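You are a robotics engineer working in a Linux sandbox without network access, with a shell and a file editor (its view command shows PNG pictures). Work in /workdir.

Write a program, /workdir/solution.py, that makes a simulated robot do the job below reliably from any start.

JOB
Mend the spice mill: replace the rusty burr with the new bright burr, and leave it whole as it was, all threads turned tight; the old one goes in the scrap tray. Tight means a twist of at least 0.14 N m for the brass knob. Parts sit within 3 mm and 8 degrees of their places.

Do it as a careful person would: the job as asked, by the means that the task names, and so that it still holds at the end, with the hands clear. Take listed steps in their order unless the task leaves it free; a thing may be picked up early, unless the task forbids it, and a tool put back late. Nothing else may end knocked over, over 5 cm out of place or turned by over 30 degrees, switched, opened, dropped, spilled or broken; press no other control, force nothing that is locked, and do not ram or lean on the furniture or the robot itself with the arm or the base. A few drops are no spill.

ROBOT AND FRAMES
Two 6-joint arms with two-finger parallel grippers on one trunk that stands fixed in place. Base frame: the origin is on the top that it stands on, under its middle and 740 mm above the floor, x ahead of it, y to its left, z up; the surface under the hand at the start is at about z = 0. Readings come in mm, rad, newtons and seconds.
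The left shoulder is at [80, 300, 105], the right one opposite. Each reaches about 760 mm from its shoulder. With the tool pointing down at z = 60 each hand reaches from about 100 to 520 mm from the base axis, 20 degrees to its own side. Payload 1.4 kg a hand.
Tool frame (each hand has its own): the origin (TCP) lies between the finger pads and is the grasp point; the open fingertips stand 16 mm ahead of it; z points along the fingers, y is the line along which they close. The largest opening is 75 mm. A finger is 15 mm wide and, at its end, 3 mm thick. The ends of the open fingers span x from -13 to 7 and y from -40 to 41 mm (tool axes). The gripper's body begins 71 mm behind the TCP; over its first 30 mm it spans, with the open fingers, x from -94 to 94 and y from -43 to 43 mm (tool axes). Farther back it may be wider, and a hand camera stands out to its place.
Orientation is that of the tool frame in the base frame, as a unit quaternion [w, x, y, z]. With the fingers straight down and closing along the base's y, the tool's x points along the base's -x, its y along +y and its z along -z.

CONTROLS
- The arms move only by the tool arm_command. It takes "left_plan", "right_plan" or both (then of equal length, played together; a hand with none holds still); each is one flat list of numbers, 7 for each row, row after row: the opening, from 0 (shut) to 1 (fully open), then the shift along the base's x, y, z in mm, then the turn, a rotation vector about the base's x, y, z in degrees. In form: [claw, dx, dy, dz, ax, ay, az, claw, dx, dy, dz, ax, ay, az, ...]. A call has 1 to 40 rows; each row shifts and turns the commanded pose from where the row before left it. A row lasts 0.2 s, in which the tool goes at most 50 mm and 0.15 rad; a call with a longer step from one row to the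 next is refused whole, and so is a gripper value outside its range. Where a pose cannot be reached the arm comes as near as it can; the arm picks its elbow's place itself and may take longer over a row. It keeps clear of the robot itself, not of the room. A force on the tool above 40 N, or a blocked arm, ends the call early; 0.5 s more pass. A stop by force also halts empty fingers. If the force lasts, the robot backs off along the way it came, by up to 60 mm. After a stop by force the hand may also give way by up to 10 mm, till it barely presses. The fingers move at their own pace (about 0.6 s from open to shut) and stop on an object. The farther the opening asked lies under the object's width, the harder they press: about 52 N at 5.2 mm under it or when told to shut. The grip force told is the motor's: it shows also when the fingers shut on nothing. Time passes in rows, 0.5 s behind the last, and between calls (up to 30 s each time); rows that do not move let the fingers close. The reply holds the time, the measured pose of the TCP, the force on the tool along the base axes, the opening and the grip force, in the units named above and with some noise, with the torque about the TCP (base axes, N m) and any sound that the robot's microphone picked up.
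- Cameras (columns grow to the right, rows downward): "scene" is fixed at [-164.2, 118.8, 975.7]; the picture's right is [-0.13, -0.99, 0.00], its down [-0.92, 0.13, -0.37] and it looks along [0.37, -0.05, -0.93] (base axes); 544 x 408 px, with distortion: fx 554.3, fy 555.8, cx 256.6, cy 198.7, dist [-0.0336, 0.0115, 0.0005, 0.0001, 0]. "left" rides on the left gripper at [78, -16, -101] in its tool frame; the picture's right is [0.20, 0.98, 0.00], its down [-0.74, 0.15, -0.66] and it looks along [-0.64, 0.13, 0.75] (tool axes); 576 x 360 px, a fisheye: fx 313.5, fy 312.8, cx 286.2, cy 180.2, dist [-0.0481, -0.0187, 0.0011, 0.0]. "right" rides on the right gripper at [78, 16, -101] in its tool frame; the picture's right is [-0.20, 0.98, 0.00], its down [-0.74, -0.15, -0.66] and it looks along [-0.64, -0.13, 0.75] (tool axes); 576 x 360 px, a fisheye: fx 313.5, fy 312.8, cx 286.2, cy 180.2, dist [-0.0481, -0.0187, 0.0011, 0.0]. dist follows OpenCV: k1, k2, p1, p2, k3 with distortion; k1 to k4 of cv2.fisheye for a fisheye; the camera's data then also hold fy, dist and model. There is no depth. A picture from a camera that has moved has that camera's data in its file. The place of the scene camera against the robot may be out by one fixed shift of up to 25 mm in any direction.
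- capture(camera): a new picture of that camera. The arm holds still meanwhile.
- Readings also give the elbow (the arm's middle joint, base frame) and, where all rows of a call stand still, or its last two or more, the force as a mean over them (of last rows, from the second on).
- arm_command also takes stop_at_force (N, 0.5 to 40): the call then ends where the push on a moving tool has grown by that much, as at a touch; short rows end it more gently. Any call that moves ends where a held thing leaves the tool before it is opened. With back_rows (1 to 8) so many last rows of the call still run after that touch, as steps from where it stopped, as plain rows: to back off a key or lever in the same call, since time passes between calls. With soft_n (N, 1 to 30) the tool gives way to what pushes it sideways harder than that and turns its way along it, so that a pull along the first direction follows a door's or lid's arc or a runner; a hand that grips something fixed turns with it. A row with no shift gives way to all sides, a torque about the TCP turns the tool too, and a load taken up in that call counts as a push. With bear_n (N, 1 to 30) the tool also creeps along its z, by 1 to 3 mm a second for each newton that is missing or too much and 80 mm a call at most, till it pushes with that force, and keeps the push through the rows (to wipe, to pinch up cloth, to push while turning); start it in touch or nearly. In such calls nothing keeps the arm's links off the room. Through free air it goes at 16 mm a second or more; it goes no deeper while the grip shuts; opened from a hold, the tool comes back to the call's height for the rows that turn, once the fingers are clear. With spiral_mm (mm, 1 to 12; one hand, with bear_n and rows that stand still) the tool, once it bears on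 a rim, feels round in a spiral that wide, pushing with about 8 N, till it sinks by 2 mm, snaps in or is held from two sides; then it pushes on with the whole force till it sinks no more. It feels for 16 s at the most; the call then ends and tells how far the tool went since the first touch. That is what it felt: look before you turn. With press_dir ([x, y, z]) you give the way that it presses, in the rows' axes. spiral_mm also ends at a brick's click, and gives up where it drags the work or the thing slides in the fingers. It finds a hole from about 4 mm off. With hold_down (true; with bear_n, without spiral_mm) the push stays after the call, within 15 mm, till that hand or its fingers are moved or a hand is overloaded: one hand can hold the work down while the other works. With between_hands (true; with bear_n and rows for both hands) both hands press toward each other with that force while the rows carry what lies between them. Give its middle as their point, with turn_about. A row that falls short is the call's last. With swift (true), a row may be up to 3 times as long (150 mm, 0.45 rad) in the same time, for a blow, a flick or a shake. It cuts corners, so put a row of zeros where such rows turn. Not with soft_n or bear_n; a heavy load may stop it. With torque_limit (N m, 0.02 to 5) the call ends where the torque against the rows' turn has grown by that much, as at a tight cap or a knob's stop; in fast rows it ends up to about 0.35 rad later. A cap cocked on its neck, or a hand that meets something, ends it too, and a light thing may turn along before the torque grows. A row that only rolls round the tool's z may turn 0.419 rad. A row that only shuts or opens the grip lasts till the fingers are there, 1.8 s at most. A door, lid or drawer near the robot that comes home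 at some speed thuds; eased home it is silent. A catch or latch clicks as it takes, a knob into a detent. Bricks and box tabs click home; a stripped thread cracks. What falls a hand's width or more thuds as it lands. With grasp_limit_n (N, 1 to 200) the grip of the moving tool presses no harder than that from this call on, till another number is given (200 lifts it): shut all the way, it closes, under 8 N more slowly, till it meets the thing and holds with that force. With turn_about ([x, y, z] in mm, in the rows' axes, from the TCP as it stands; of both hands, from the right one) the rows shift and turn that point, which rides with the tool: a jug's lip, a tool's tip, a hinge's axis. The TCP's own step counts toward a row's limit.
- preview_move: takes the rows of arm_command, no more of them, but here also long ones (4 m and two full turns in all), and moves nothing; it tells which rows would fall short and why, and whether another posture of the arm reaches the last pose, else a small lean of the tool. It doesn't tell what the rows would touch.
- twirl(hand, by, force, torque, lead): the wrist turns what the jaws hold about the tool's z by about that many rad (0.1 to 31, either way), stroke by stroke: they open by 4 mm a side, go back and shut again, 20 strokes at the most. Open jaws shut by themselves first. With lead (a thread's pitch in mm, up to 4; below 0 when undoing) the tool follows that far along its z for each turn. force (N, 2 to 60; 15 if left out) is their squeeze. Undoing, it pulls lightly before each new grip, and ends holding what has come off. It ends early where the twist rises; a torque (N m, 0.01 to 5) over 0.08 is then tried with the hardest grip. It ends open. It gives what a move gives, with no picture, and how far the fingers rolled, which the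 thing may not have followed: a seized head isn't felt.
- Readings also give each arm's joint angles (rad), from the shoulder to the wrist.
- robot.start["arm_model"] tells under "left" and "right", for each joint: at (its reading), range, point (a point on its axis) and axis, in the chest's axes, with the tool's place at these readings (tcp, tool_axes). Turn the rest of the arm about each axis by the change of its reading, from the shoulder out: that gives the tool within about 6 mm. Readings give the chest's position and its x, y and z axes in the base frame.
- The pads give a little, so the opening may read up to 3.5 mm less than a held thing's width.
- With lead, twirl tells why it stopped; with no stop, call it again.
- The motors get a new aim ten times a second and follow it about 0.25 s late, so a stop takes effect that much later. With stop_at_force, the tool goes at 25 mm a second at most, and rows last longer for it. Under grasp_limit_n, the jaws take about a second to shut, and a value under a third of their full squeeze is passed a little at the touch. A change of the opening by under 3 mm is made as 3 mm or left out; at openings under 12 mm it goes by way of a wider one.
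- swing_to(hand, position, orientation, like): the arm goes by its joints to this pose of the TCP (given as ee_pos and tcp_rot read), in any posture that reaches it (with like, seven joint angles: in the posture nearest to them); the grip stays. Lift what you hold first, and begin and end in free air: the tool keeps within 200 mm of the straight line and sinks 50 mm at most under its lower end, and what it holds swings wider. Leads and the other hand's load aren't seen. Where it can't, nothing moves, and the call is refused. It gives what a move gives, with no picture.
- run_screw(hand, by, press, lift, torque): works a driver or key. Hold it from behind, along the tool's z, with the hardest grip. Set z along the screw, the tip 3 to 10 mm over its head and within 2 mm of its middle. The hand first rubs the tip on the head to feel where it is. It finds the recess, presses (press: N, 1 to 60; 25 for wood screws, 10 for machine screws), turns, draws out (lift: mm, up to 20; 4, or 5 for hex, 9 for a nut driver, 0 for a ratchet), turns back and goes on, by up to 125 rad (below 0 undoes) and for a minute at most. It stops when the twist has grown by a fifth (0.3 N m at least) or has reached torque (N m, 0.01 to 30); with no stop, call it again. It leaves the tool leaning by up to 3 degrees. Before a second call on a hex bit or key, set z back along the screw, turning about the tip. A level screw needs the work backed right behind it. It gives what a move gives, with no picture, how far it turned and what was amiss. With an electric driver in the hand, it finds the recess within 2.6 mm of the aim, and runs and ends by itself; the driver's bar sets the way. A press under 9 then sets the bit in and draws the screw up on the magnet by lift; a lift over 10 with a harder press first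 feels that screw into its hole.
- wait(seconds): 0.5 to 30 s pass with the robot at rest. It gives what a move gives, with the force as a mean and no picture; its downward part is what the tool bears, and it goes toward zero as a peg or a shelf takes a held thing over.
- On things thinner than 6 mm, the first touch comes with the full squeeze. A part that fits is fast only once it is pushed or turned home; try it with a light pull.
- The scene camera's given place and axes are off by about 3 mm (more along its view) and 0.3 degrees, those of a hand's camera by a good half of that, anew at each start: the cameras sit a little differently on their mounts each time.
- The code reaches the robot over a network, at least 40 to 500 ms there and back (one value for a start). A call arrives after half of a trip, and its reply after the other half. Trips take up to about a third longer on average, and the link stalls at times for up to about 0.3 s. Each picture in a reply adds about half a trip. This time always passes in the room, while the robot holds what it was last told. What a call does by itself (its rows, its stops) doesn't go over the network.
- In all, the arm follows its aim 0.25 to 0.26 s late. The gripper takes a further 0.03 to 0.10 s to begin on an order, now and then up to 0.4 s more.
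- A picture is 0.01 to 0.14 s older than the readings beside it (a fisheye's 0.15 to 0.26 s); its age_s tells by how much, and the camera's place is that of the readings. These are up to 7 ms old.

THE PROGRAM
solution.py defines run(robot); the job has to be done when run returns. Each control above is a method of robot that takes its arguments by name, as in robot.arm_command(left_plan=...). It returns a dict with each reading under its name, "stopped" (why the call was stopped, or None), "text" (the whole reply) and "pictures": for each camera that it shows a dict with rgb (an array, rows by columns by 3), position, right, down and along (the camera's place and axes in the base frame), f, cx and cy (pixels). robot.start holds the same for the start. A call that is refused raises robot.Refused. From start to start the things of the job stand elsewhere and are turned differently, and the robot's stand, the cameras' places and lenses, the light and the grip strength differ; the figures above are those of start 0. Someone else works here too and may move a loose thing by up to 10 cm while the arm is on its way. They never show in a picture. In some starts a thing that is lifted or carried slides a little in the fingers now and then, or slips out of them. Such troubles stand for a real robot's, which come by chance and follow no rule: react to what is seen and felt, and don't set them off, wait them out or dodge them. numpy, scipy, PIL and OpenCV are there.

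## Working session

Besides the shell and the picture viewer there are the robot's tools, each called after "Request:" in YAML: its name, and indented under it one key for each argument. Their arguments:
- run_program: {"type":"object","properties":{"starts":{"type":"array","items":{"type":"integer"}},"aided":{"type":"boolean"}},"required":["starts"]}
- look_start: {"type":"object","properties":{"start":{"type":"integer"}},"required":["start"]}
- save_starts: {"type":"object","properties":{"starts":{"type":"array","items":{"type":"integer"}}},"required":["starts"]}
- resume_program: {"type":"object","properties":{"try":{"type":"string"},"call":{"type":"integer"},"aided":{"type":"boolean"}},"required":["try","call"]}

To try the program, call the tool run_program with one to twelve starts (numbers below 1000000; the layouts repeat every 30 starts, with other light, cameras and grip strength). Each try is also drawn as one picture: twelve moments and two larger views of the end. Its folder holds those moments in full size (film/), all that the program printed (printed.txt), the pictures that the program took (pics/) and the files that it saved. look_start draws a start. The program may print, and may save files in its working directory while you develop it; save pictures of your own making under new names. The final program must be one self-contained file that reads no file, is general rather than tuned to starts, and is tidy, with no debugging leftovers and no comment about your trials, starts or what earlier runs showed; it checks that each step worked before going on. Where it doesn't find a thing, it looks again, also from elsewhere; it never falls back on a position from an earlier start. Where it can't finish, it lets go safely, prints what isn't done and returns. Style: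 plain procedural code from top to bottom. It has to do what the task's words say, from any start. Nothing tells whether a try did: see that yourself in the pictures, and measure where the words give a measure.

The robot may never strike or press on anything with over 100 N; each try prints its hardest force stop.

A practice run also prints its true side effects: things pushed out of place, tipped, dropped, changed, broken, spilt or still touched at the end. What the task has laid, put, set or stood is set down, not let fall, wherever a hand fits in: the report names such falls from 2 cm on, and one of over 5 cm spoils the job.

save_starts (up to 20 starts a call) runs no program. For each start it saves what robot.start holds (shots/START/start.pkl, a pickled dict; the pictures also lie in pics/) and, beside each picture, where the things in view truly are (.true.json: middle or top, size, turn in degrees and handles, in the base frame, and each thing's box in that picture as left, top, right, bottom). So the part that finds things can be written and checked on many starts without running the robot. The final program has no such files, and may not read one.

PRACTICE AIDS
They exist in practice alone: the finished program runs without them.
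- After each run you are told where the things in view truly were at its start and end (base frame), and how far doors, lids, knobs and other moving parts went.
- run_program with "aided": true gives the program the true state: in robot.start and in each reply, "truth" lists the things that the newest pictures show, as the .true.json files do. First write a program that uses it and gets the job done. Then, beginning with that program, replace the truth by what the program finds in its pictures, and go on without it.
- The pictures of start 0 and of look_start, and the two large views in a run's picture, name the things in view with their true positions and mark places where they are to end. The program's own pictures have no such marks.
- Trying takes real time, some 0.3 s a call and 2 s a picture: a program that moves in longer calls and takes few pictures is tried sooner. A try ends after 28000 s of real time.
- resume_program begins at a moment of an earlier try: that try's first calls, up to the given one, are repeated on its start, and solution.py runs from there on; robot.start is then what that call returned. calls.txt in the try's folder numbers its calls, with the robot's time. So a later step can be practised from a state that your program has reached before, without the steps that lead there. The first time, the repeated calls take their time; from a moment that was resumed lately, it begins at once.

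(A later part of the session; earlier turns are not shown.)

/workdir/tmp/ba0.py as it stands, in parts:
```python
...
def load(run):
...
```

```bash
cd /workdir; cut -c1-250 runs/020_start4/dbg.txt | sed 's/ stop=None//; s/t=[0-9.]* p=[^]]*] //; s/ mill .*//; s/crank:\[[^]]*\]//' | grep -v '^\[\]'
```

```text
True [0.11 0.39 0.41]
knob H [-1.23  0.16 19.78] sup 0.87 rel [  2.22   1.38 131.85] axis [1.55 0.38] yaw 31.5
--- try (0.0, 0.0) [ -0.44  -1.05 128.64  32.2 ] knob:[236.0, 29.0, 139.0] y-113.0 t1
#12 touch [  0.49   0.66 121.84  32.4 ] a=[32.4  0.1  0.3] F=[ 0.9 -2.2  3.3] T=[ 0.03  0.   -0.02] gap=29.4 g=27.6
#13 turned [  -1.53   -1.88  121.62 -147.  ] a=[-147.    -0.1   -0.8] F=[ 0.  -2.2  6.6] T=[-0.21 -0.26  0.1 ] gap=29.1 g=27.0
knob:[235.0, 30.0, 131.0] y71.0 t0
#15 pull [   0.66   -0.31  122.49 -147.1 ] a=[-147.1   -0.4   -0.8] F=[ 0.3 -0.5 -1.5] T=[-0.17 -0.13  0.06] gap=29.1 g=27.2
#16 back [ -0.21  -0.26 122.39  42.4 ] a=[42.4 -0.5  0.3] F=[ 4.2 -2.1  1.2] T=[ 0.01  0.02 -0.05] gap=29.1 g=26.6
#17 up [ -0.22  -1.43 130.7   37.  ] a=[37.   0.1  0.1] F=[-2.6  4.1 -3.8] T=[-0.05 -0.01  0.04] gap=29.1 g=26.4
knob H [-0.43 -0.01 19.81] sup 0.86 rel [  1.1   -1.37 130.39] axis [-0.02  0.37] yaw 36.9
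--- try (1.5, 0) [  0.9    0.11 127.33  31.8 ] knob:[237.0, 30.0, 138.0] y-109.0 t1
#24 touch [  2.34  -0.28 125.71  32.6 ] a=[32.6 -0.1  0. ] F=[ 2.4 -4.3  7.9] T=[ 0.1   0.06 -0.07] gap=29.1 g=26.4
#25 turned [  -0.62   -0.85  122.6  -147.1 ] a=[-147.1   -0.2   -0.8] F=[ 0.3 -4.1  4.3] T=[-0.17 -0.22  0.09] gap=29.1 g=26.7
knob:[235.0, 30.0, 132.0] y74.0 t0
#27 pull [   1.3     0.46  122.79 -147.2 ] a=[-147.2   -0.3   -0.8] F=[-0.7 -2.6  0. ] T=[-0.08 -0.16  0.09] gap=29.1 g=26.1
#28 back [  1.27   0.87 122.5   40.3 ] a=[40.3 -0.5  0.5] F=[ 1.5  0.5 -0.8] T=[-0.31 -0.18 -0.44] gap=28.6 g=28.3
#29 up [  0.82  -0.22 129.6   37.2 ] a=[37.2 -0.2  0.2] F=[-2.1  4.3 -4.4] T=[-0.12  0.    0.08] gap=28.6 g=27.9
knob H [ 1.34 -0.11 19.97] sup 0.85 rel [  1.2   -0.84 129.24] axis [0.29 0.92] yaw 37.3
--- try (0, -1.5) [ -0.39  -1.6  126.94  32.1 ] knob:[237.0, 29.0, 136.0] y-162.0 t1
#36 touch [  1.33  -1.17 126.12  32.3 ] a=[32.3  0.2 -0.3] F=[ 2.8 -4.6  5.1] T=[0.13 0.01 0.04] gap=28.6 g=27.5
#37 turned [  -3.77   -2.45  127.85 -146.8 ] a=[-146.8    0.6   -1.7] F=[ 1.8 -2.6  5.4] T=[ 0.   -0.03  0.09] gap=28.6 g=27.8
knob:[233.0, 29.0, 136.0] y19.0 t3
#39 pull [  -0.56   -0.79  128.79 -147.8 ] a=[-147.8   -0.5   -1.5] F=[ 0.4 -0.3 -2.1] T=[-0.05  0.08  0.05] gap=28.6 g=27.8
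#40 back [ -1.72  -6.72 133.9   42.3 ] a=[42.3 -0.9 -0.8] F=[ 2.5 -3.6  1.4] T=[ 0.02  0.02 -0.07] gap=28.6 g=27.8
#41 up [ -1.88  -1.25 134.49  37.3 ] a=[37.3  0.2 -0.3] F=[-4.3  3.3 -4.5] T=[-0.12 -0.01  0.03] gap=28.6 g=28.3
knob H [ 2.11  0.05 20.42] sup 0.85 rel [ -2.58  -2.38 134.1 ] axis [2.26 2.11] yaw 38.2
--- try (-2, 0) [ -1.84  -0.69 127.82  32.3 ] knob:[234.0, 30.0, 138.0] y-162.0 t2
#46 touch [ -0.4    0.27 121.78  32.3 ] a=[32.3  0.3  0.2] F=[ 0.7 -2.8  3.8] T=[ 0.13 -0.04  0.06] gap=28.6 g=27.7
#47 turned [  -0.76   -1.32  122.23 -147.  ] a=[-147.    -0.1    0.2] F=[ 1.5 -2.1  7.2] T=[-0.21 -0.13  0.12] gap=28.6 g=28.0
knob:[235.0, 30.0, 131.0] y19.0 t0
#49 pull [  -0.6     0.07  123.14 -147.3 ] a=[-147.3   -0.4    0.1] F=[ 0.4  5.3 -9.8] T=[-0.28 -0.11  0.08] gap=28.6 g=27.8
#50 back [ -0.88  -1.13 123.97  42.2 ] a=[42.2 -0.5 -0.1] F=[ 3.1 -2.1  2.4] T=[-0.09  0.02 -0.08] gap=28.6 g=27.1
#51 up [ -2.2    1.33 128.58  37.1 ] a=[37.1  0.2  0.5] F=[-2.9  4.5 -3.8] T=[-0.08 -0.03  0.05] gap=28.6 g=26.9
knob H [ 1.29  0.15 22.23] sup 0.86 rel [  0.19   2.49 126.7 ] axis [ 0.2  -0.29] yaw 38.0
--- try (0, 2.5) [  0.58   2.18 128.3   32.2 ] knob:[236.0, 32.0, 139.0] y-163.0 t1
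#55 touch [ -0.14   2.91 125.53  32.2 ] a=[32.2 -0.1  0.1] F=[ 2.9 -3.1  7.6] T=[0.06 0.01 0.02] gap=28.6 g=27.1
#56 turned [  -1.2    -1.45  122.25 -146.8 ] a=[-146.8    0.2   -0.1] F=[ 0.7 -3.3  4.1] T=[-0.33 -0.31  0.11] gap=28.6 g=27.3
knob:[235.0, 30.0, 131.0] y19.0 t0
#58 pull [   1.17    0.59  122.64 -147.4 ] a=[-147.4   -0.    -0.2] F=[ 2.6 -5.3  0.9] T=[-0.1  -0.01  0.09] gap=28.6 g=27.6
#59 back [  0.62   0.08 122.09  42.2 ] a=[42.2  0.3  0.1] F=[ 2.9 -4.   1.4] T=[-0.02  0.06 -0.03] gap=28.6 g=27.5
#60 up [ -1.27   2.55 129.48  37.5 ] a=[37.5  0.2  0.4] F=[-3.9  3.6 -4.8] T=[-0.01 -0.12  0.05] gap=28.6 g=26.8
knob H [ 1.41  0.11 22.13] sup 0.9 rel [ -0.99   2.19 129.23] axis [ 0.24 -0.17] yaw 38.0
--- try (0, 0) [ -0.34   0.66 128.49  32.8 ] knob:[235.0, 31.0, 138.0] y-162.0 t1
#63 touch [ -0.03   0.21 121.5   32.4 ] a=[32.4 -0.   0.2] F=[-0.4  0.3  2.4] T=[-0.12 -0.11  0.09] gap=28.6 g=27.1
#64 turned [  -1.16   -1.77  122.16 -146.5 ] a=[-146.5   -0.1   -0.4] F=[-0.3 -2.1  6.5] T=[-0.36 -0.33  0.11] gap=28.6 g=26.8
knob:[235.0, 30.0, 131.0] y19.0 t0
#66 pull [   0.91   -0.42  122.55 -146.9 ] a=[-146.9   -0.3   -0.4] F=[-1.   0.9 -2.5] T=[-0.19 -0.22  0.06] gap=28.6 g=27.2
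knob:[235.0, 30.0, 131.0] y18.0 t0
saved s7 at call 69
#73 grip a=[32.1 -0.4 -0.3] F=[ 2.4 -3.8  1.4] T=[0.04 0.03 0.05] gap=28.8 g=13.2
#74 stroke [   1.21    0.34  121.81 -146.8 ] a=[-146.8   -0.6   -1.1] F=[ 3.  -4.8  3.4] T=[-0.05 -0.05  0.12] gap=29.1 g=13.6
knob:[235.0, 30.0, 131.0] y-161.0 t0  y-90.0 t5
#79 grip a=[31.8 -0.1 -0.4] F=[ 2.  -4.7  1.4] T=[ 0.15 -0.01  0.03] gap=29.1 g=11.6
#80 stroke [   0.27   -0.27  121.48 -146.8 ] a=[-146.8   -0.1   -0.4] F=[ 0.8 -4.   3. ] T=[-0.23 -0.2   0.1 ] gap=28.8 g=10.8
knob:[235.0, 30.0, 130.0] y19.0 t0  y-90.0 t5
#85 grip a=[32.3  0.1  0.2] F=[ 2.2 -3.8  2.7] T=[0.08 0.02 0.07] gap=28.8 g=11.9
#86 stroke [  -0.71   -0.83  121.18 -146.4 ] a=[-146.4    0.8   -0.9] F=[ 1.6 -2.8  2.6] T=[-0.25 -0.23  0.1 ] gap=29.1 g=11.8
knob:[235.0, 30.0, 129.0] y-161.0 t0  y-90.0 t5
#93 grip a=[32.1  0.   0.1] F=[-1.3  1.2 -0.6] T=[-0.1  -0.02  0.05] gap=28.8 g=12.0
#94 stroke [  -1.34   -1.5   118.52 -146.8 ] a=[-146.8    0.6   -0.4] F=[ 2.7 -3.5  2.7] T=[-0.13 -0.09  0.08] gap=28.8 g=11.8
knob:[235.0, 30.0, 129.0] y19.0 t0  y-90.0 t5
#99 grip a=[33.  -0.2  0.6] F=[ 4.3 -2.2  1.3] T=[-0.01  0.04  0.01] gap=28.8 g=11.2
#100 stroke [  -1.37   -1.37  119.32 -146.7 ] a=[-146.7    0.6   -1.6] F=[ 1.2 -1.9  2.8] T=[-0.22 -0.13  0.08] gap=29.1 g=11.7
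knob:[235.0, 30.0, 128.0] y-161.0 t0  y-90.0 t5
#105 grip a=[32.4  0.1 -0.1] F=[ 1.  -3.8  0.9] T=[ 0.15 -0.03  0.09] gap=28.8 g=10.7
#106 stroke [  -1.76   -1.54  118.05 -146.7 ] a=[-146.7    1.    -0.5] F=[ 1.8 -2.9  2.4] T=[-0.22 -0.12  0.09] gap=28.8 g=10.7
knob:[235.0, 30.0, 128.0] y19.0 t0  y-90.0 t5
#112 grip a=[31.8  0.1 -0.1] F=[ 0.  -0.7 -0.6] T=[-0.01  0.05  0.03] gap=28.8 g=11.4
#113 stroke [  -1.5    -1.66  118.05 -146.9 ] a=[-146.9    1.1   -0.5] F=[ 1.2 -5.4  3.5] T=[-0.1  -0.13  0.1 ] gap=28.8 g=10.9
knob:[235.0, 30.0, 127.0] y-161.0 t0  y-90.0 t5
#121 grip a=[32.7  0.2  0.3] F=[-1.1  0.8 -0.3] T=[-0.04 -0.06  0.02] gap=28.8 g=11.4
#122 stroke [  -2.39   -1.92  117.03 -146.9 ] a=[-146.9    1.2   -1.4] F=[ 0.2 -4.2  1.8] T=[-0.22 -0.25  0.12] gap=29.1 g=12.0
knob:[235.0, 30.0, 126.0] y19.0 t0  y-90.0 t5
#127 grip a=[32.4  0.2 -0.1] F=[ 2.1 -2.3 -0.3] T=[0.03 0.02 0.03] gap=28.8 g=10.7
#128 stroke [  -2.08   -1.89  116.06 -146.5 ] a=[-146.5    0.9   -0.6] F=[ 0.3 -4.2  2.4] T=[-0.2  -0.17  0.07] gap=28.8 g=10.4
knob:[235.0, 30.0, 126.0] y-161.0 t0  y-90.0 t5
#135 grip a=[32.8  0.   0.1] F=[-0.4  0.5 -0.3] T=[-0.07 -0.06  0.01] gap=28.8 g=11.3
#136 stroke [  -1.26   -1.36  116.78 -146.9 ] a=[-146.9    0.9   -1. ] F=[ 1.9 -3.8  2.9] T=[-0.14 -0.09  0.08] gap=29.1 g=12.1
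knob:[235.0, 30.0, 125.0] y19.0 t0  y-90.0 t5
#142 grip a=[32.2  0.1 -0.2] F=[ 3.1 -1.6 -0.1] T=[-0.01  0.09  0.03] gap=28.8 g=10.7
#143 stroke [  -1.94   -1.62  115.94 -140.2 ] a=[-140.2    1.3   -0.5] F=[-0.6  3.4  0.3] T=[ 0.07  0.06 -0.11] gap=29.1 g=11.2 stop=stopped in row 26 (left hand): the torque grew by the amount asked; the commanded pose 
['stopped in row 26 (left hand): the torque grew by the amount asked; the commanded pose is now the measured one']
knob:[235.0, 30.0, 124.0] y-153.0 t0  y-90.0 t4
saved s8 at call 144
#149 grip a=[ 2.7 -0.2  0.2] F=[ 1.8 -4.2  0.4] T=[ 0.09 -0.09  0.07] gap=28.8 g=57.9
#150 tight 3 j7 52.3 a=[ 2.2 -0.2  0. ] F=[-0.9 -4.6 -0.3] T=[ 0.5  -0.11  0.24] gap=28.8 g=57.9
#151 tight 6 j7 49.8 a=[-0.4 -0.3 -0.4] F=[-0.2 -2.6  0. ] T=[ 0.59 -0.05  0.3 ] gap=28.8 g=57.5
#152 tight 9 j7 47.2 a=[-3.  -0.4 -0.8] F=[-1.8 -2.7  0. ] T=[ 0.68 -0.02  0.31] gap=28.8 g=58.4
knob:[235.0, 30.0, 124.0] y-158.0 t0  y-90.0 t4
#154 tight 12 j7 44.7 a=[-5.9 -0.1 -1.1] F=[-2.1 -2.2 -0.5] T=[0.65 0.08 0.35] gap=29.1 g=58.2
#155 tight 15 j7 42.6 a=[-8.2  0.  -1.1] F=[-3.4  1.8 -0.9] T=[ 0.53 -0.04  0.5 ] gap=29.1 g=57.9
#156 tight 18 j7 41.1 a=[-9.8 -0.1 -1.3] F=[-5.3  1.4 -0.5] T=[0.41 0.   0.72] gap=29.1 g=58.3
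knob:[235.0, 30.0, 124.0] y-163.0 t0  y-90.0 t4
#158 tight 21 j7 38.0 a=[-13.    0.1  -1.7] F=[-4.4  1.7  0. ] T=[0.49 0.01 0.66] gap=29.1 g=58.5
#159 tight 24 j7 34.6 a=[-16.6   0.1  -1.9] F=[-3.6  1.  -0.4] T=[0.48 0.02 0.53] gap=29.1 g=57.3
#160 tight 27 j7 31.2 a=[-20.6   0.4  -1.9] F=[-3.   2.8  0. ] T=[ 0.37 -0.05  0.4 ] gap=29.1 g=58.1
knob:[235.0, 30.0, 124.0] y-163.0 t0  y-90.0 t4
#162 tight 30 j7 27.2 a=[-25.    0.8  -2.1] F=[-4.   2.3 -0.3] T=[ 0.41 -0.09  0.22] gap=28.6 g=56.9
#163 tight 33 j7 25.6 a=[-26.8   0.4  -1.9] F=[-3.5  1.5  0.6] T=[ 0.46 -0.1   0.37] gap=28.6 g=56.0
#164 tight 36 j7 23.7 a=[-28.9   0.5  -1.9] F=[-3.4  2.9 -0.4] T=[ 0.43 -0.14  0.6 ] gap=28.6 g=56.1
knob:[235.0, 30.0, 124.0] y-163.0 t0  y-90.0 t4
#166 tight 39 j7 22.5 a=[-30.4   0.6  -1.9] F=[-4.2  2.5 -0.6] T=[ 0.43 -0.12  0.79] gap=28.6 g=55.1
#167 tight 42 j7 20.8 a=[-32.2   0.8  -1.9] F=[-3.8  1.7  0.7] T=[ 0.38 -0.15  0.91] gap=28.6 g=56.9
#168 tight 45 j7 17.7 a=[-35.6   0.8  -2.1] F=[-4.6  1.4 -1. ] T=[ 0.38 -0.18  0.85] gap=28.8 g=58.2
knob:[235.0, 30.0, 124.0] y-163.0 t0  y-90.0 t4
#170 tight 48 j7 14.0 a=[-39.7   0.8  -2.2] F=[-3.8  1.9 -1.7] T=[ 0.38 -0.26  0.77] gap=29.1 g=57.8
#171 tight 51 j7 10.7 a=[-43.4   1.   -2.2] F=[-4.9  2.4 -1. ] T=[ 0.37 -0.25  0.63] gap=29.4 g=57.8
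#172 tight 54 j7 7.2 a=[-47.4   0.9  -2.1] F=[-4.3  4.8 -1.1] T=[ 0.3  -0.2   0.46] gap=29.1 g=58.0
knob:[235.0, 30.0, 124.0] y-163.0 t0  y-90.0 t4
#174 tight 57 j7 4.2 a=[-50.7   1.2  -2.1] F=[-4.5  3.   0.5] T=[ 0.43 -0.22  0.41] gap=29.1 g=58.2
#175 tight 60 j7 0.4 a=[-55.    1.4  -2.1] F=[-4.6  3.2 -0.9] T=[ 0.22 -0.29  0.25] gap=28.6 g=56.8
#176 tight 63 j7 -1.2 a=[-56.9   1.4  -2. ] F=[-4.2  1.8 -0.8] T=[ 0.31 -0.33  0.4 ] gap=28.6 g=55.9
knob:[235.0, 30.0, 124.0] y-163.0 t0  y-90.0 t4
#178 tight 66 j7 -2.8 a=[-58.8   1.6  -2. ] F=[-3.7  2.  -0.3] T=[ 0.36 -0.33  0.55] gap=28.6 g=55.8
#179 tight 69 j7 -4.4 a=[-60.5   1.7  -2.1] F=[-4.1  0.7  0.3] T=[ 0.32 -0.38  0.81] gap=28.6 g=55.6
#180 tight 72 j7 -6.0 a=[-62.4   1.7  -1.9] F=[-2.1  1.   0.5] T=[ 0.22 -0.24  0.91] gap=28.6 g=56.1
knob:[235.0, 30.0, 124.0] y-163.0 t0  y-90.0 t4
#182 tight 75 j7 -9.1 a=[-65.8   1.7  -2. ] F=[-3.7  1.5  0.8] T=[ 0.24 -0.34  0.81] gap=29.1 g=58.1
#183 tight 78 j7 -12.9 a=[-70.1   1.4  -2. ] F=[-3.1  1.5 -0.3] T=[ 0.17 -0.31  0.71] gap=29.1 g=57.4
#184 tight 81 j7 -16.0 a=[-73.5   1.4  -2.1] F=[-2.1  0.1 -0.7] T=[ 0.18 -0.4   0.62] gap=29.1 g=57.8
knob:[235.0, 30.0, 124.0] y-163.0 t0  y-90.0 t4
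#186 tight 84 j7 -19.5 a=[-77.4   1.3  -2.1] F=[-0.6 -0.8 -0.4] T=[ 0.22 -0.4   0.45] gap=29.1 g=57.4
#187 tight 87 j7 -22.7 a=[-81.1   1.3  -2. ] F=[-2.7  1.1 -0.7] T=[ 0.15 -0.45  0.41] gap=29.1 g=58.3
#188 tight 90 j7 -26.5 a=[-85.2   1.4  -2. ] F=[-1.9 -0.7 -0.8] T=[ 0.08 -0.45  0.22] gap=28.6 g=56.6
knob:[235.0, 30.0, 124.0] y-163.0 t0  y-90.0 t4
```

```bash
cd /workdir && cat > tmp/lay.py <<'E'
import pickle,json,glob,numpy as np,cv2
def layouts():
    out={}
    for d in sorted(glob.glob('/workdir/shots/*'),key=lambda d:int(d.split('/')[-1])):
        s=int(d.split('/')[-1]); L=out.setdefault(s%30,{})
        for f in glob.glob(d+'/pics/*.true.json'):
            j=json.load(open(f)); j=j if isinstance(j,list) else j.get('things',j)
            for t in j:
                if 'centre' in t: L[t['name']]=t
    return out
if __name__=='__main__':
    L=layouts(); ims=[]
    for k in range(30):
        l=L[k]; im=np.full((300,300,3),255,np.uint8); P=lambda x,y:(int(150-y*.36),int(280-x*.36))
        for n,c in (('mill leaflet',(150,150,150)),('scrap tray',(200,100,0))):
            if n in l:
                t=l[n]; a=np.radians(t['yaw']); R=np.array([[np.cos(a),-np.sin(a)],[np.sin(a),np.cos(a)]]); pts=np.array([[1,1],[1,-1],[-1,-1],[-1,1]])*np.array(t['size'][:2])/2@R.T+t['centre'][:2]
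                cv2.polylines(im,[np.array([P(*p) for p in pts])],True,c,2)
        for n,c,r in (('rusty burr',(0,0,200),52),('brass knob',(0,0,200),52),('bright burr',(0,150,0),18)):
            if n in l: cv2.circle(im,P(*l[n]['centre'][:2]),int(r*.36),c,-1)
        for p in ((0,0),(60,300),(60,-300)): cv2.circle(im,P(*p),16,(0,0,0),1)
        for x in (200,300,400): cv2.line(im,P(x,-400),P(x,-370),(0,0,0))
        cv2.putText(im,str(k),(3,16),0,.6,(0,0,0)); cv2.rectangle(im,(0,0),(299,299),(0,0,0)); ims.append(im)
        print(k,[ (l[n]['centre'][:2],l[n]['yaw']) if n in l else None for n in ('brass knob','bright burr','scrap tray','mill leaflet')])
    cv2.imwrite('tmp/m.png',np.vstack([np.hstack(ims[i:i+6]) for i in range(0,30,6)]))
E
python3 tmp/lay.py | sed 's/\.0//g'
```

```text
0 [([135, 80], -90), ([243, 201], -22), ([158, -58], 78), ([436, 152], -87)]
1 [([235, -70], -90), ([262, 189], 48), ([324, -160], -90), ([530, -54], -86)]
2 [([235, 30], -90), ([112, 4], 27), ([255, -110], -92), ([571, 170], -97)]
3 [([235, 30], -90), ([152, 142], -168), ([187, -103], 136), ([492, -45], -87)]
4 [([235, 30], -90), ([207, 135], -97), ([185, -91], -140), ([562, 23], -78)]
5 [([235, 130], -90), ([77, 105], -23), ([267, 6], 174), ([603, 150], -95)]
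6 [([235, 130], -90), ([215, 315], -7), ([240, -70], -90), ([505, 256], -91)]
7 [([185, -20], -90), ([161, 112], 42), ([177, -144], -177), ([471, 41], -84)]
8 [([185, 80], -90), ([34, 164], -96), ([190, -120], -90), ([532, 197], -85)]
9 [([185, 30], -90), ([160, 204], 173), ([180, -110], -27), ([544, 111], -84)]
10 [([185, 130], -90), ([245, 328], -45), ([190, -70], -90), ([515, 3], -104)]
11 [([235, 30], -90), ([110, -12], 100), ([240, -170], -90), ([524, -91], -95)]
12 [([235, -70], -90), ([243, 82], 139), ([261, -201], 100), ([603, -12], -89)]
13 [([185, 80], -90), ([289, 57], 107), ([190, -120], -90), ([487, 117], -78)]
14 [([235, 30], -90), ([95, 16], 51), ([255, -111], -140), ([548, 135], -105)]
15 [([185, 80], -90), ([254, -13], -12), ([190, -120], -90), ([511, 17], -96)]
16 [([235, 30], -90), ([337, 192], -127), ([279, -93], 117), ([518, -6], -94)]
17 [([235, -20], -90), ([228, 140], -116), ([198, -157], 95), ([528, 83], -73)]
18 [([185, 80], -90), ([297, 73], 78), ([190, -120], -90), ([489, -39], -86)]
19 [([235, 80], -90), ([79, 120], -71), ([240, -120], -90), ([518, 58], -107)]
20 [([185, -20], -90), ([312, 240], 52), ([196, -136], 9), ([496, -75], -84)]
21 [([235, 30], -90), ([121, 53], 96), ([240, -170], -90), ([533, -11], -75)]
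22 [([235, 30], -90), ([247, 168], -33), ([240, -170], -90), ([607, 75], -87)]
23 [([235, 30], -90), ([116, 83], 159), ([271, -108], 115), ([500, 129], -101)]
24 [([235, 30], -90), ([340, 133], 100), ([285, -91], -58), ([543, 163], -82)]
25 [([235, 80], -90), ([160, 93], -67), ([167, -41], 120), ([539, -40], -81)]
26 [([235, 30], -90), ([333, 8], -116), ([240, -170], -90), ([577, 24], -104)]
27 [([235, 80], -90), ([205, 184], -99), ([207, -37], -24), ([574, 27], -78)]
28 [([185, 80], -90), ([222, 210], -130), ([190, -120], -90), ([522, 184], -89)]
29 [([235, 30], -90), ([44, 130], 74), ([240, -170], -90), ([564, 155], -75)]
```

View /workdir/tmp/m.png

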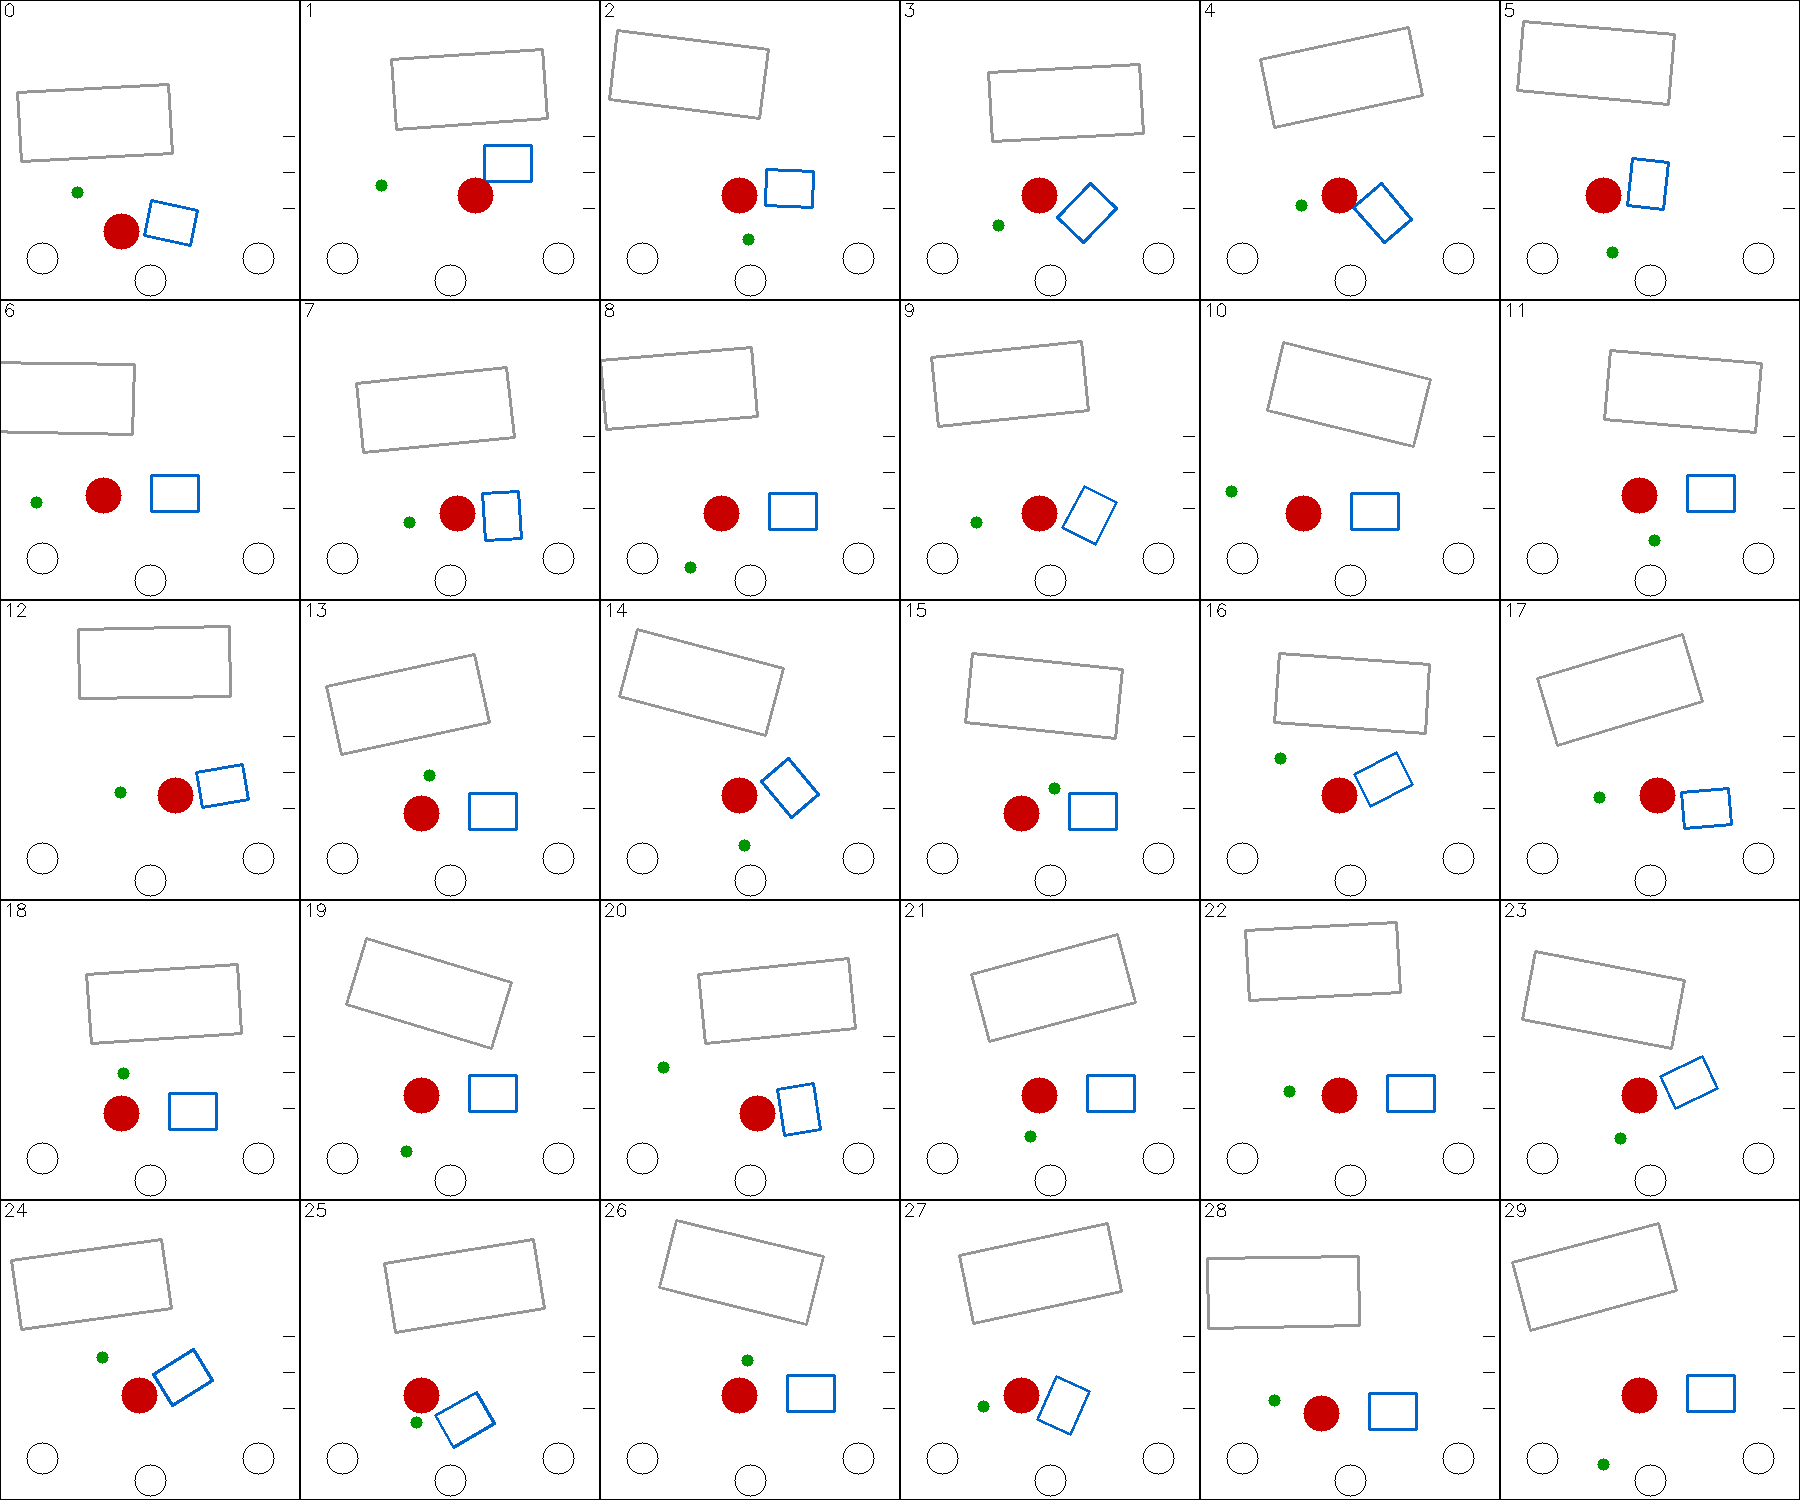

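```bash
cd /workdir; ls; ls dev tmp; cat mk.sh; cat dev/a_geom.py dev/b_arm.py
```

```text
dev
mk.sh
pics
runs
shots
solution.py
start0
tmp
dev:
a_geom.py
b_arm.py
c_shapes.py
d_vision.py
e_calib.py
ex1.py
ex10.py
ex11.py
ex12.py
ex13.py
ex14.py
ex2.py
ex3.py
ex4.py
ex5.py
ex6.py
ex7.py
ex8.py
ex9.py
harness.py
lib0.py
vis0.py

tmp:
a.png
an2.py
an4.py
b.png
ba0.pkl
ba0.py
ba1.py
cmd.py
core.py
dim.py
err0.py
err1.py
fing.py
kin.py
kp.py
lay.py
m.png
m1.png
m2.png
mont.py
mount.py
mount2.py
ov.py
ov0.png
ov1.png
ov2.png
ov3.png
ov4.png
v1.py
vm.py
zoom.py
#!/bin/sh
cat dev/[a-f]_*.py dev/harness.py "$1" > solution.py
from types import SimpleNamespace

import cv2
import numpy as np
from scipy.optimize import least_squares
from scipy.spatial import ConvexHull
from scipy.spatial.transform import Rotation

UP = np.array([0.0, 0.0, 1.0])


class Trouble(Exception):
    """A step that cannot be carried out as things stand."""


# ---------------------------------------------------------------- frames (mm, rad)

def frame(rotation=np.eye(3), position=(0, 0, 0)):
    T = np.eye(4)
    T[:3, :3], T[:3, 3] = rotation, position
    return T


def shift(x=0.0, y=0.0, z=0.0):
    return frame(position=(x, y, z))


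def rot(vector):
    return cv2.Rodrigues(np.asarray(vector, float))[0]


def rotvec(rotation):
    return Rotation.from_matrix(rotation).as_rotvec()


def spin(degrees):
    return frame(rot(UP * np.radians(degrees)))


def inv(T):
    return frame(T[:3, :3].T, -T[:3, :3].T @ T[:3, 3])


def apply(T, points):
    return np.asarray(points, float) @ T[:3, :3].T + T[:3, 3]


def unit(v):
    return v / (np.linalg.norm(v, axis=-1, keepdims=True) + 1e-12)


def difference(A, B):
    """Shift and turn, in the outer axes, that take frame A to frame B."""
    return np.r_[B[:3, 3] - A[:3, 3], rotvec(B[:3, :3] @ A[:3, :3].T)]


def displaced(T, d):
    return frame(rot(d[3:]) @ T[:3, :3], T[:3, 3] + d[:3])


def heading(v):
    return np.degrees(np.arctan2(v[1], v[0]))


def tilt(T):
    return np.degrees(np.arccos(np.clip(T[2, 2], -1, 1)))


def wrap(degrees, period=360.0):
    return (degrees + period / 2) % period - period / 2


def tool_pose(position, yaw, lean=0.0):
    """Fingers down, the camera looking along yaw, the fingertips swung forward by lean (degrees)."""
    R = Rotation.from_euler("ZY", [yaw, -lean], degrees=True).as_matrix()
    return frame(R @ np.diag([-1.0, 1.0, -1.0]), position)


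# ---------------------------------------------------------------- the arms

MOVING = [0, 1, 3, 4, 5, 6]
DEAD_BAND = np.array([0.008, 0.011, 0.016, 0.015, 0.014, 0.019])
STIFFNESS = np.array([80.0, 80.0, 80.0, 10.0, 10.0, 7.0])
FULL_GAP = 75.0
CAMERA_MOUNT = {"left": frame(rot([-0.5994, -0.4881, 1.3039]), (77.8, -16.1, -101.2)),
                "right": frame(rot([-0.5152, -0.6325, 1.6899]), (77.5, 15.9, -100.4))}


def new_arm(robot, side):
    model = robot.start["arm_model"][side]
    chest = np.array(robot.start["chest position"])
    arm = SimpleNamespace(
        robot=robot, side=side,
        at=np.array(model["at"])[MOVING], limits=np.array(model["range"])[MOVING],
        points=np.array(model["point"])[MOVING] + chest, axes=unit(np.array(model["axis"])[MOVING]),
        tool=frame(Rotation.from_matrix(np.array(model["tool_axes"]).T).as_matrix(), model["tcp"] + chest),
        offsets=np.zeros(6), slack=np.zeros(6), lead=np.zeros(6), band=DEAD_BAND.copy(), opening=FULL_GAP,
        mount=CAMERA_MOUNT[side], trim=np.zeros(3))
    take_reading(arm, robot.start)
    arm.home = arm.q.copy()
    return arm


def forward(arm, q):
    """The tool's frame and the Jacobian at joint angles q."""
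    T = np.eye(4)
    axes, points = [], []
    for axis, point, angle in zip(arm.axes, arm.points, q - arm.at):
        axes.append(T[:3, :3] @ axis)
        points.append(apply(T, point))
        R = rot(axis * angle)
        T = T @ frame(R, point - R @ point)
    T = T @ arm.tool
    return T, np.vstack([np.cross(axes, T[:3, 3] - np.array(points)).T, np.array(axes).T])


def inverse(arm, T, q):
    """Joint angles near q that give the frame T, or None."""
    scale = np.array([1, 1, 1, 200, 200, 200])
    for _ in range(40):
        now, J = forward(arm, q)
        error = difference(now, T) * scale
        if np.linalg.norm(error) < 0.02:
            return q
        J = J * scale[:, None]
        step = np.linalg.solve(J.T @ J + 4 * np.eye(6), J.T @ error)
        q = q + step * min(1.0, 0.4 / np.abs(step).max())
    return None


def take_reading(arm, reply):
    w, x, y, z = reply[arm.side + "_tcp_rot"]
    read = frame(Rotation.from_quat([x, y, z, w]).as_matrix(), reply[arm.side + "_ee_pos"])
    joints = np.array(reply[arm.side + "_joint angles"])[MOVING]
    q = inverse(arm, read, joints)
    arm.q = joints if q is None else q
    arm.gap = reply[arm.side + "_finger_gap"]
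    arm.force = np.array(reply[arm.side + "_ft_force"])
    arm.torque = np.array(reply[arm.side + "_wrist_torque"])
    arm.reply = reply


def pose(arm, q=None):
    """Where the tool truly is, by the calibration so far."""
    return shift(*arm.trim) @ forward(arm, (arm.q if q is None else q) + arm.offsets)[0]


def joints_for(arm, T, near=None, margin=0.03):
    """Motor angles that truly put the tool at T, or None if they lie outside the joints' range."""
    q = inverse(arm, shift(*-arm.trim) @ T, (arm.q if near is None else near) + arm.offsets)
    if q is None:
        return None
    q = q - arm.offsets
    return q if np.all(q > arm.limits[:, 0] + margin) and np.all(q < arm.limits[:, 1] - margin) else None


def plan_rows(arm, path, opening, leads=None):
    """Rows that lead through the joint angles of path, each joint's aim leading it by its dead band."""
    rows, last, slack = [], arm.q, arm.slack
    aim = forward(arm, last + slack + arm.lead)[0]
    for k, q in enumerate(path):
        slack = np.clip(slack + (q - last) * arm.band / 0.0015, -arm.band, arm.band)
        lead = 0 if leads is None else leads[k]
        wanted = forward(arm, np.clip(q + slack + lead, arm.limits[:, 0] + 0.004, arm.limits[:, 1] - 0.004))[0]
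        step = difference(aim, wanted)
        parts = int(max(np.linalg.norm(step[:3]) / 48, np.linalg.norm(step[3:]) / 0.145)) + 1
        rows += [[opening / FULL_GAP, *step[:3] / parts, *np.degrees(step[3:]) / parts]] * parts
        aim, last = wanted, q
    return rows, slack


def send(arm, rows, **options):
    for first in range(0, len(rows), 40):
        flat = [float(v) for row in rows[first:first + 40] for v in row]
        take_reading(arm, arm.robot.arm_command(**{arm.side + "_plan": flat}, **options))
        if arm.reply["stopped"]:
            break
    return arm.reply["stopped"]


def still(arm, count=1):
    return [[arm.opening / FULL_GAP, 0, 0, 0, 0, 0, 0]] * count


def follow(arm, path, **options):
    """Leads the joints along path; tells why the move was stopped, if it was."""
    rows, slack = plan_rows(arm, path, arm.opening)
    stopped = send(arm, rows + still(arm), **options)
    arm.slack = np.zeros(6) if stopped else np.clip(slack + path[-1] - arm.q, -arm.band, arm.band)
    arm.lead = np.zeros(6)
    return stopped


def straight(arm, T, stride=25.0, start=None):
    """Joint path of a straight move of the tool to T, or None if it leaves the arm's reach."""
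    q = arm.q if start is None else start
    origin = pose(arm, q)
    d = difference(origin, T)
    count = int(max(np.linalg.norm(d[:3]) / stride, np.linalg.norm(d[3:]) / min(0.1, stride / 200))) + 1
    path = []
    for k in range(1, count + 1):
        q = joints_for(arm, displaced(origin, d * k / count), q, margin=0.0 if k == count else -0.03)
        if q is None:
            return None
        path.append(q)
    return path


def nudge(arm, q):
    """A small, slow correction toward the joint angles q."""
    wanted = np.abs(q - arm.q) > 0.002
    slack = np.where(wanted, np.sign(q - arm.q) * arm.band * 0.95, arm.slack * 0.6)
    goal = arm.q + wanted * (q - arm.q) * 0.9
    step = difference(forward(arm, arm.q + arm.slack + arm.lead)[0], forward(arm, goal + slack)[0])
    arm.lead = np.zeros(6)
    send(arm, [[arm.opening / FULL_GAP, *step[:3] * part, *np.degrees(step[3:]) * part]
               for part in (0.44, 0.31, 0.19, 0.06)] + still(arm))
    arm.slack = np.clip(slack + goal - arm.q, -arm.band, arm.band)


def move(arm, T, within=None, stride=25.0):
    """Straight move through free air; within (mm) asks for corrections till the tool is that near."""
    for attempt in range(8):
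        error = difference(pose(arm), T)
        size = max(np.linalg.norm(error[:3]), 80 * np.linalg.norm(error[3:]))
        if (attempt and within is None) or (within and size < within + 0.1 * attempt):
            return
        path = straight(arm, T, stride)
        if path is None:
            raise Trouble(f"a place is out of the {arm.side} arm's reach")
        if size < 8:
            nudge(arm, path[-1])
        elif follow(arm, path):
            raise Trouble(f"the {arm.side} arm was stopped on its way")


def set_opening(arm, opening, **options):
    arm.opening = opening
    send(arm, still(arm, 3), **options)




def push(arm, stages, shake=0.0):
    """Leads the tool through stages, (pose, force, rows), while it bears on what it touches with that force.

    shake is the share of the dead band by which the aims tremble, so that the joints do not stick.
    """
    path, leads, before, last = [arm.q], [], pose(arm), arm.lead
    for T, force, count in stages:
        for part in np.arange(1, count + 1) / count:
            q = joints_for(arm, displaced(before, difference(before, T) * part), path[-1], 0.0)
            if q is None:
                raise Trouble(f"a place is out of the {arm.side} arm's reach")
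            lead = forward(arm, q)[1][:3].T @ force / 1000 / STIFFNESS
            path.append(q)
            leads.append(last + (lead - last) * part)
        before, last = T, lead
    for k in range(len(leads) - 1):
        leads[k] = leads[k] + shake * arm.band * (-1) ** k
    rows, slack = plan_rows(arm, path[1:], arm.opening, leads)
    stopped = send(arm, rows + still(arm))
    arm.slack, arm.lead = (np.zeros(6), np.zeros(6)) if stopped else (slack, last + path[-1] - arm.q)
    return stopped
```

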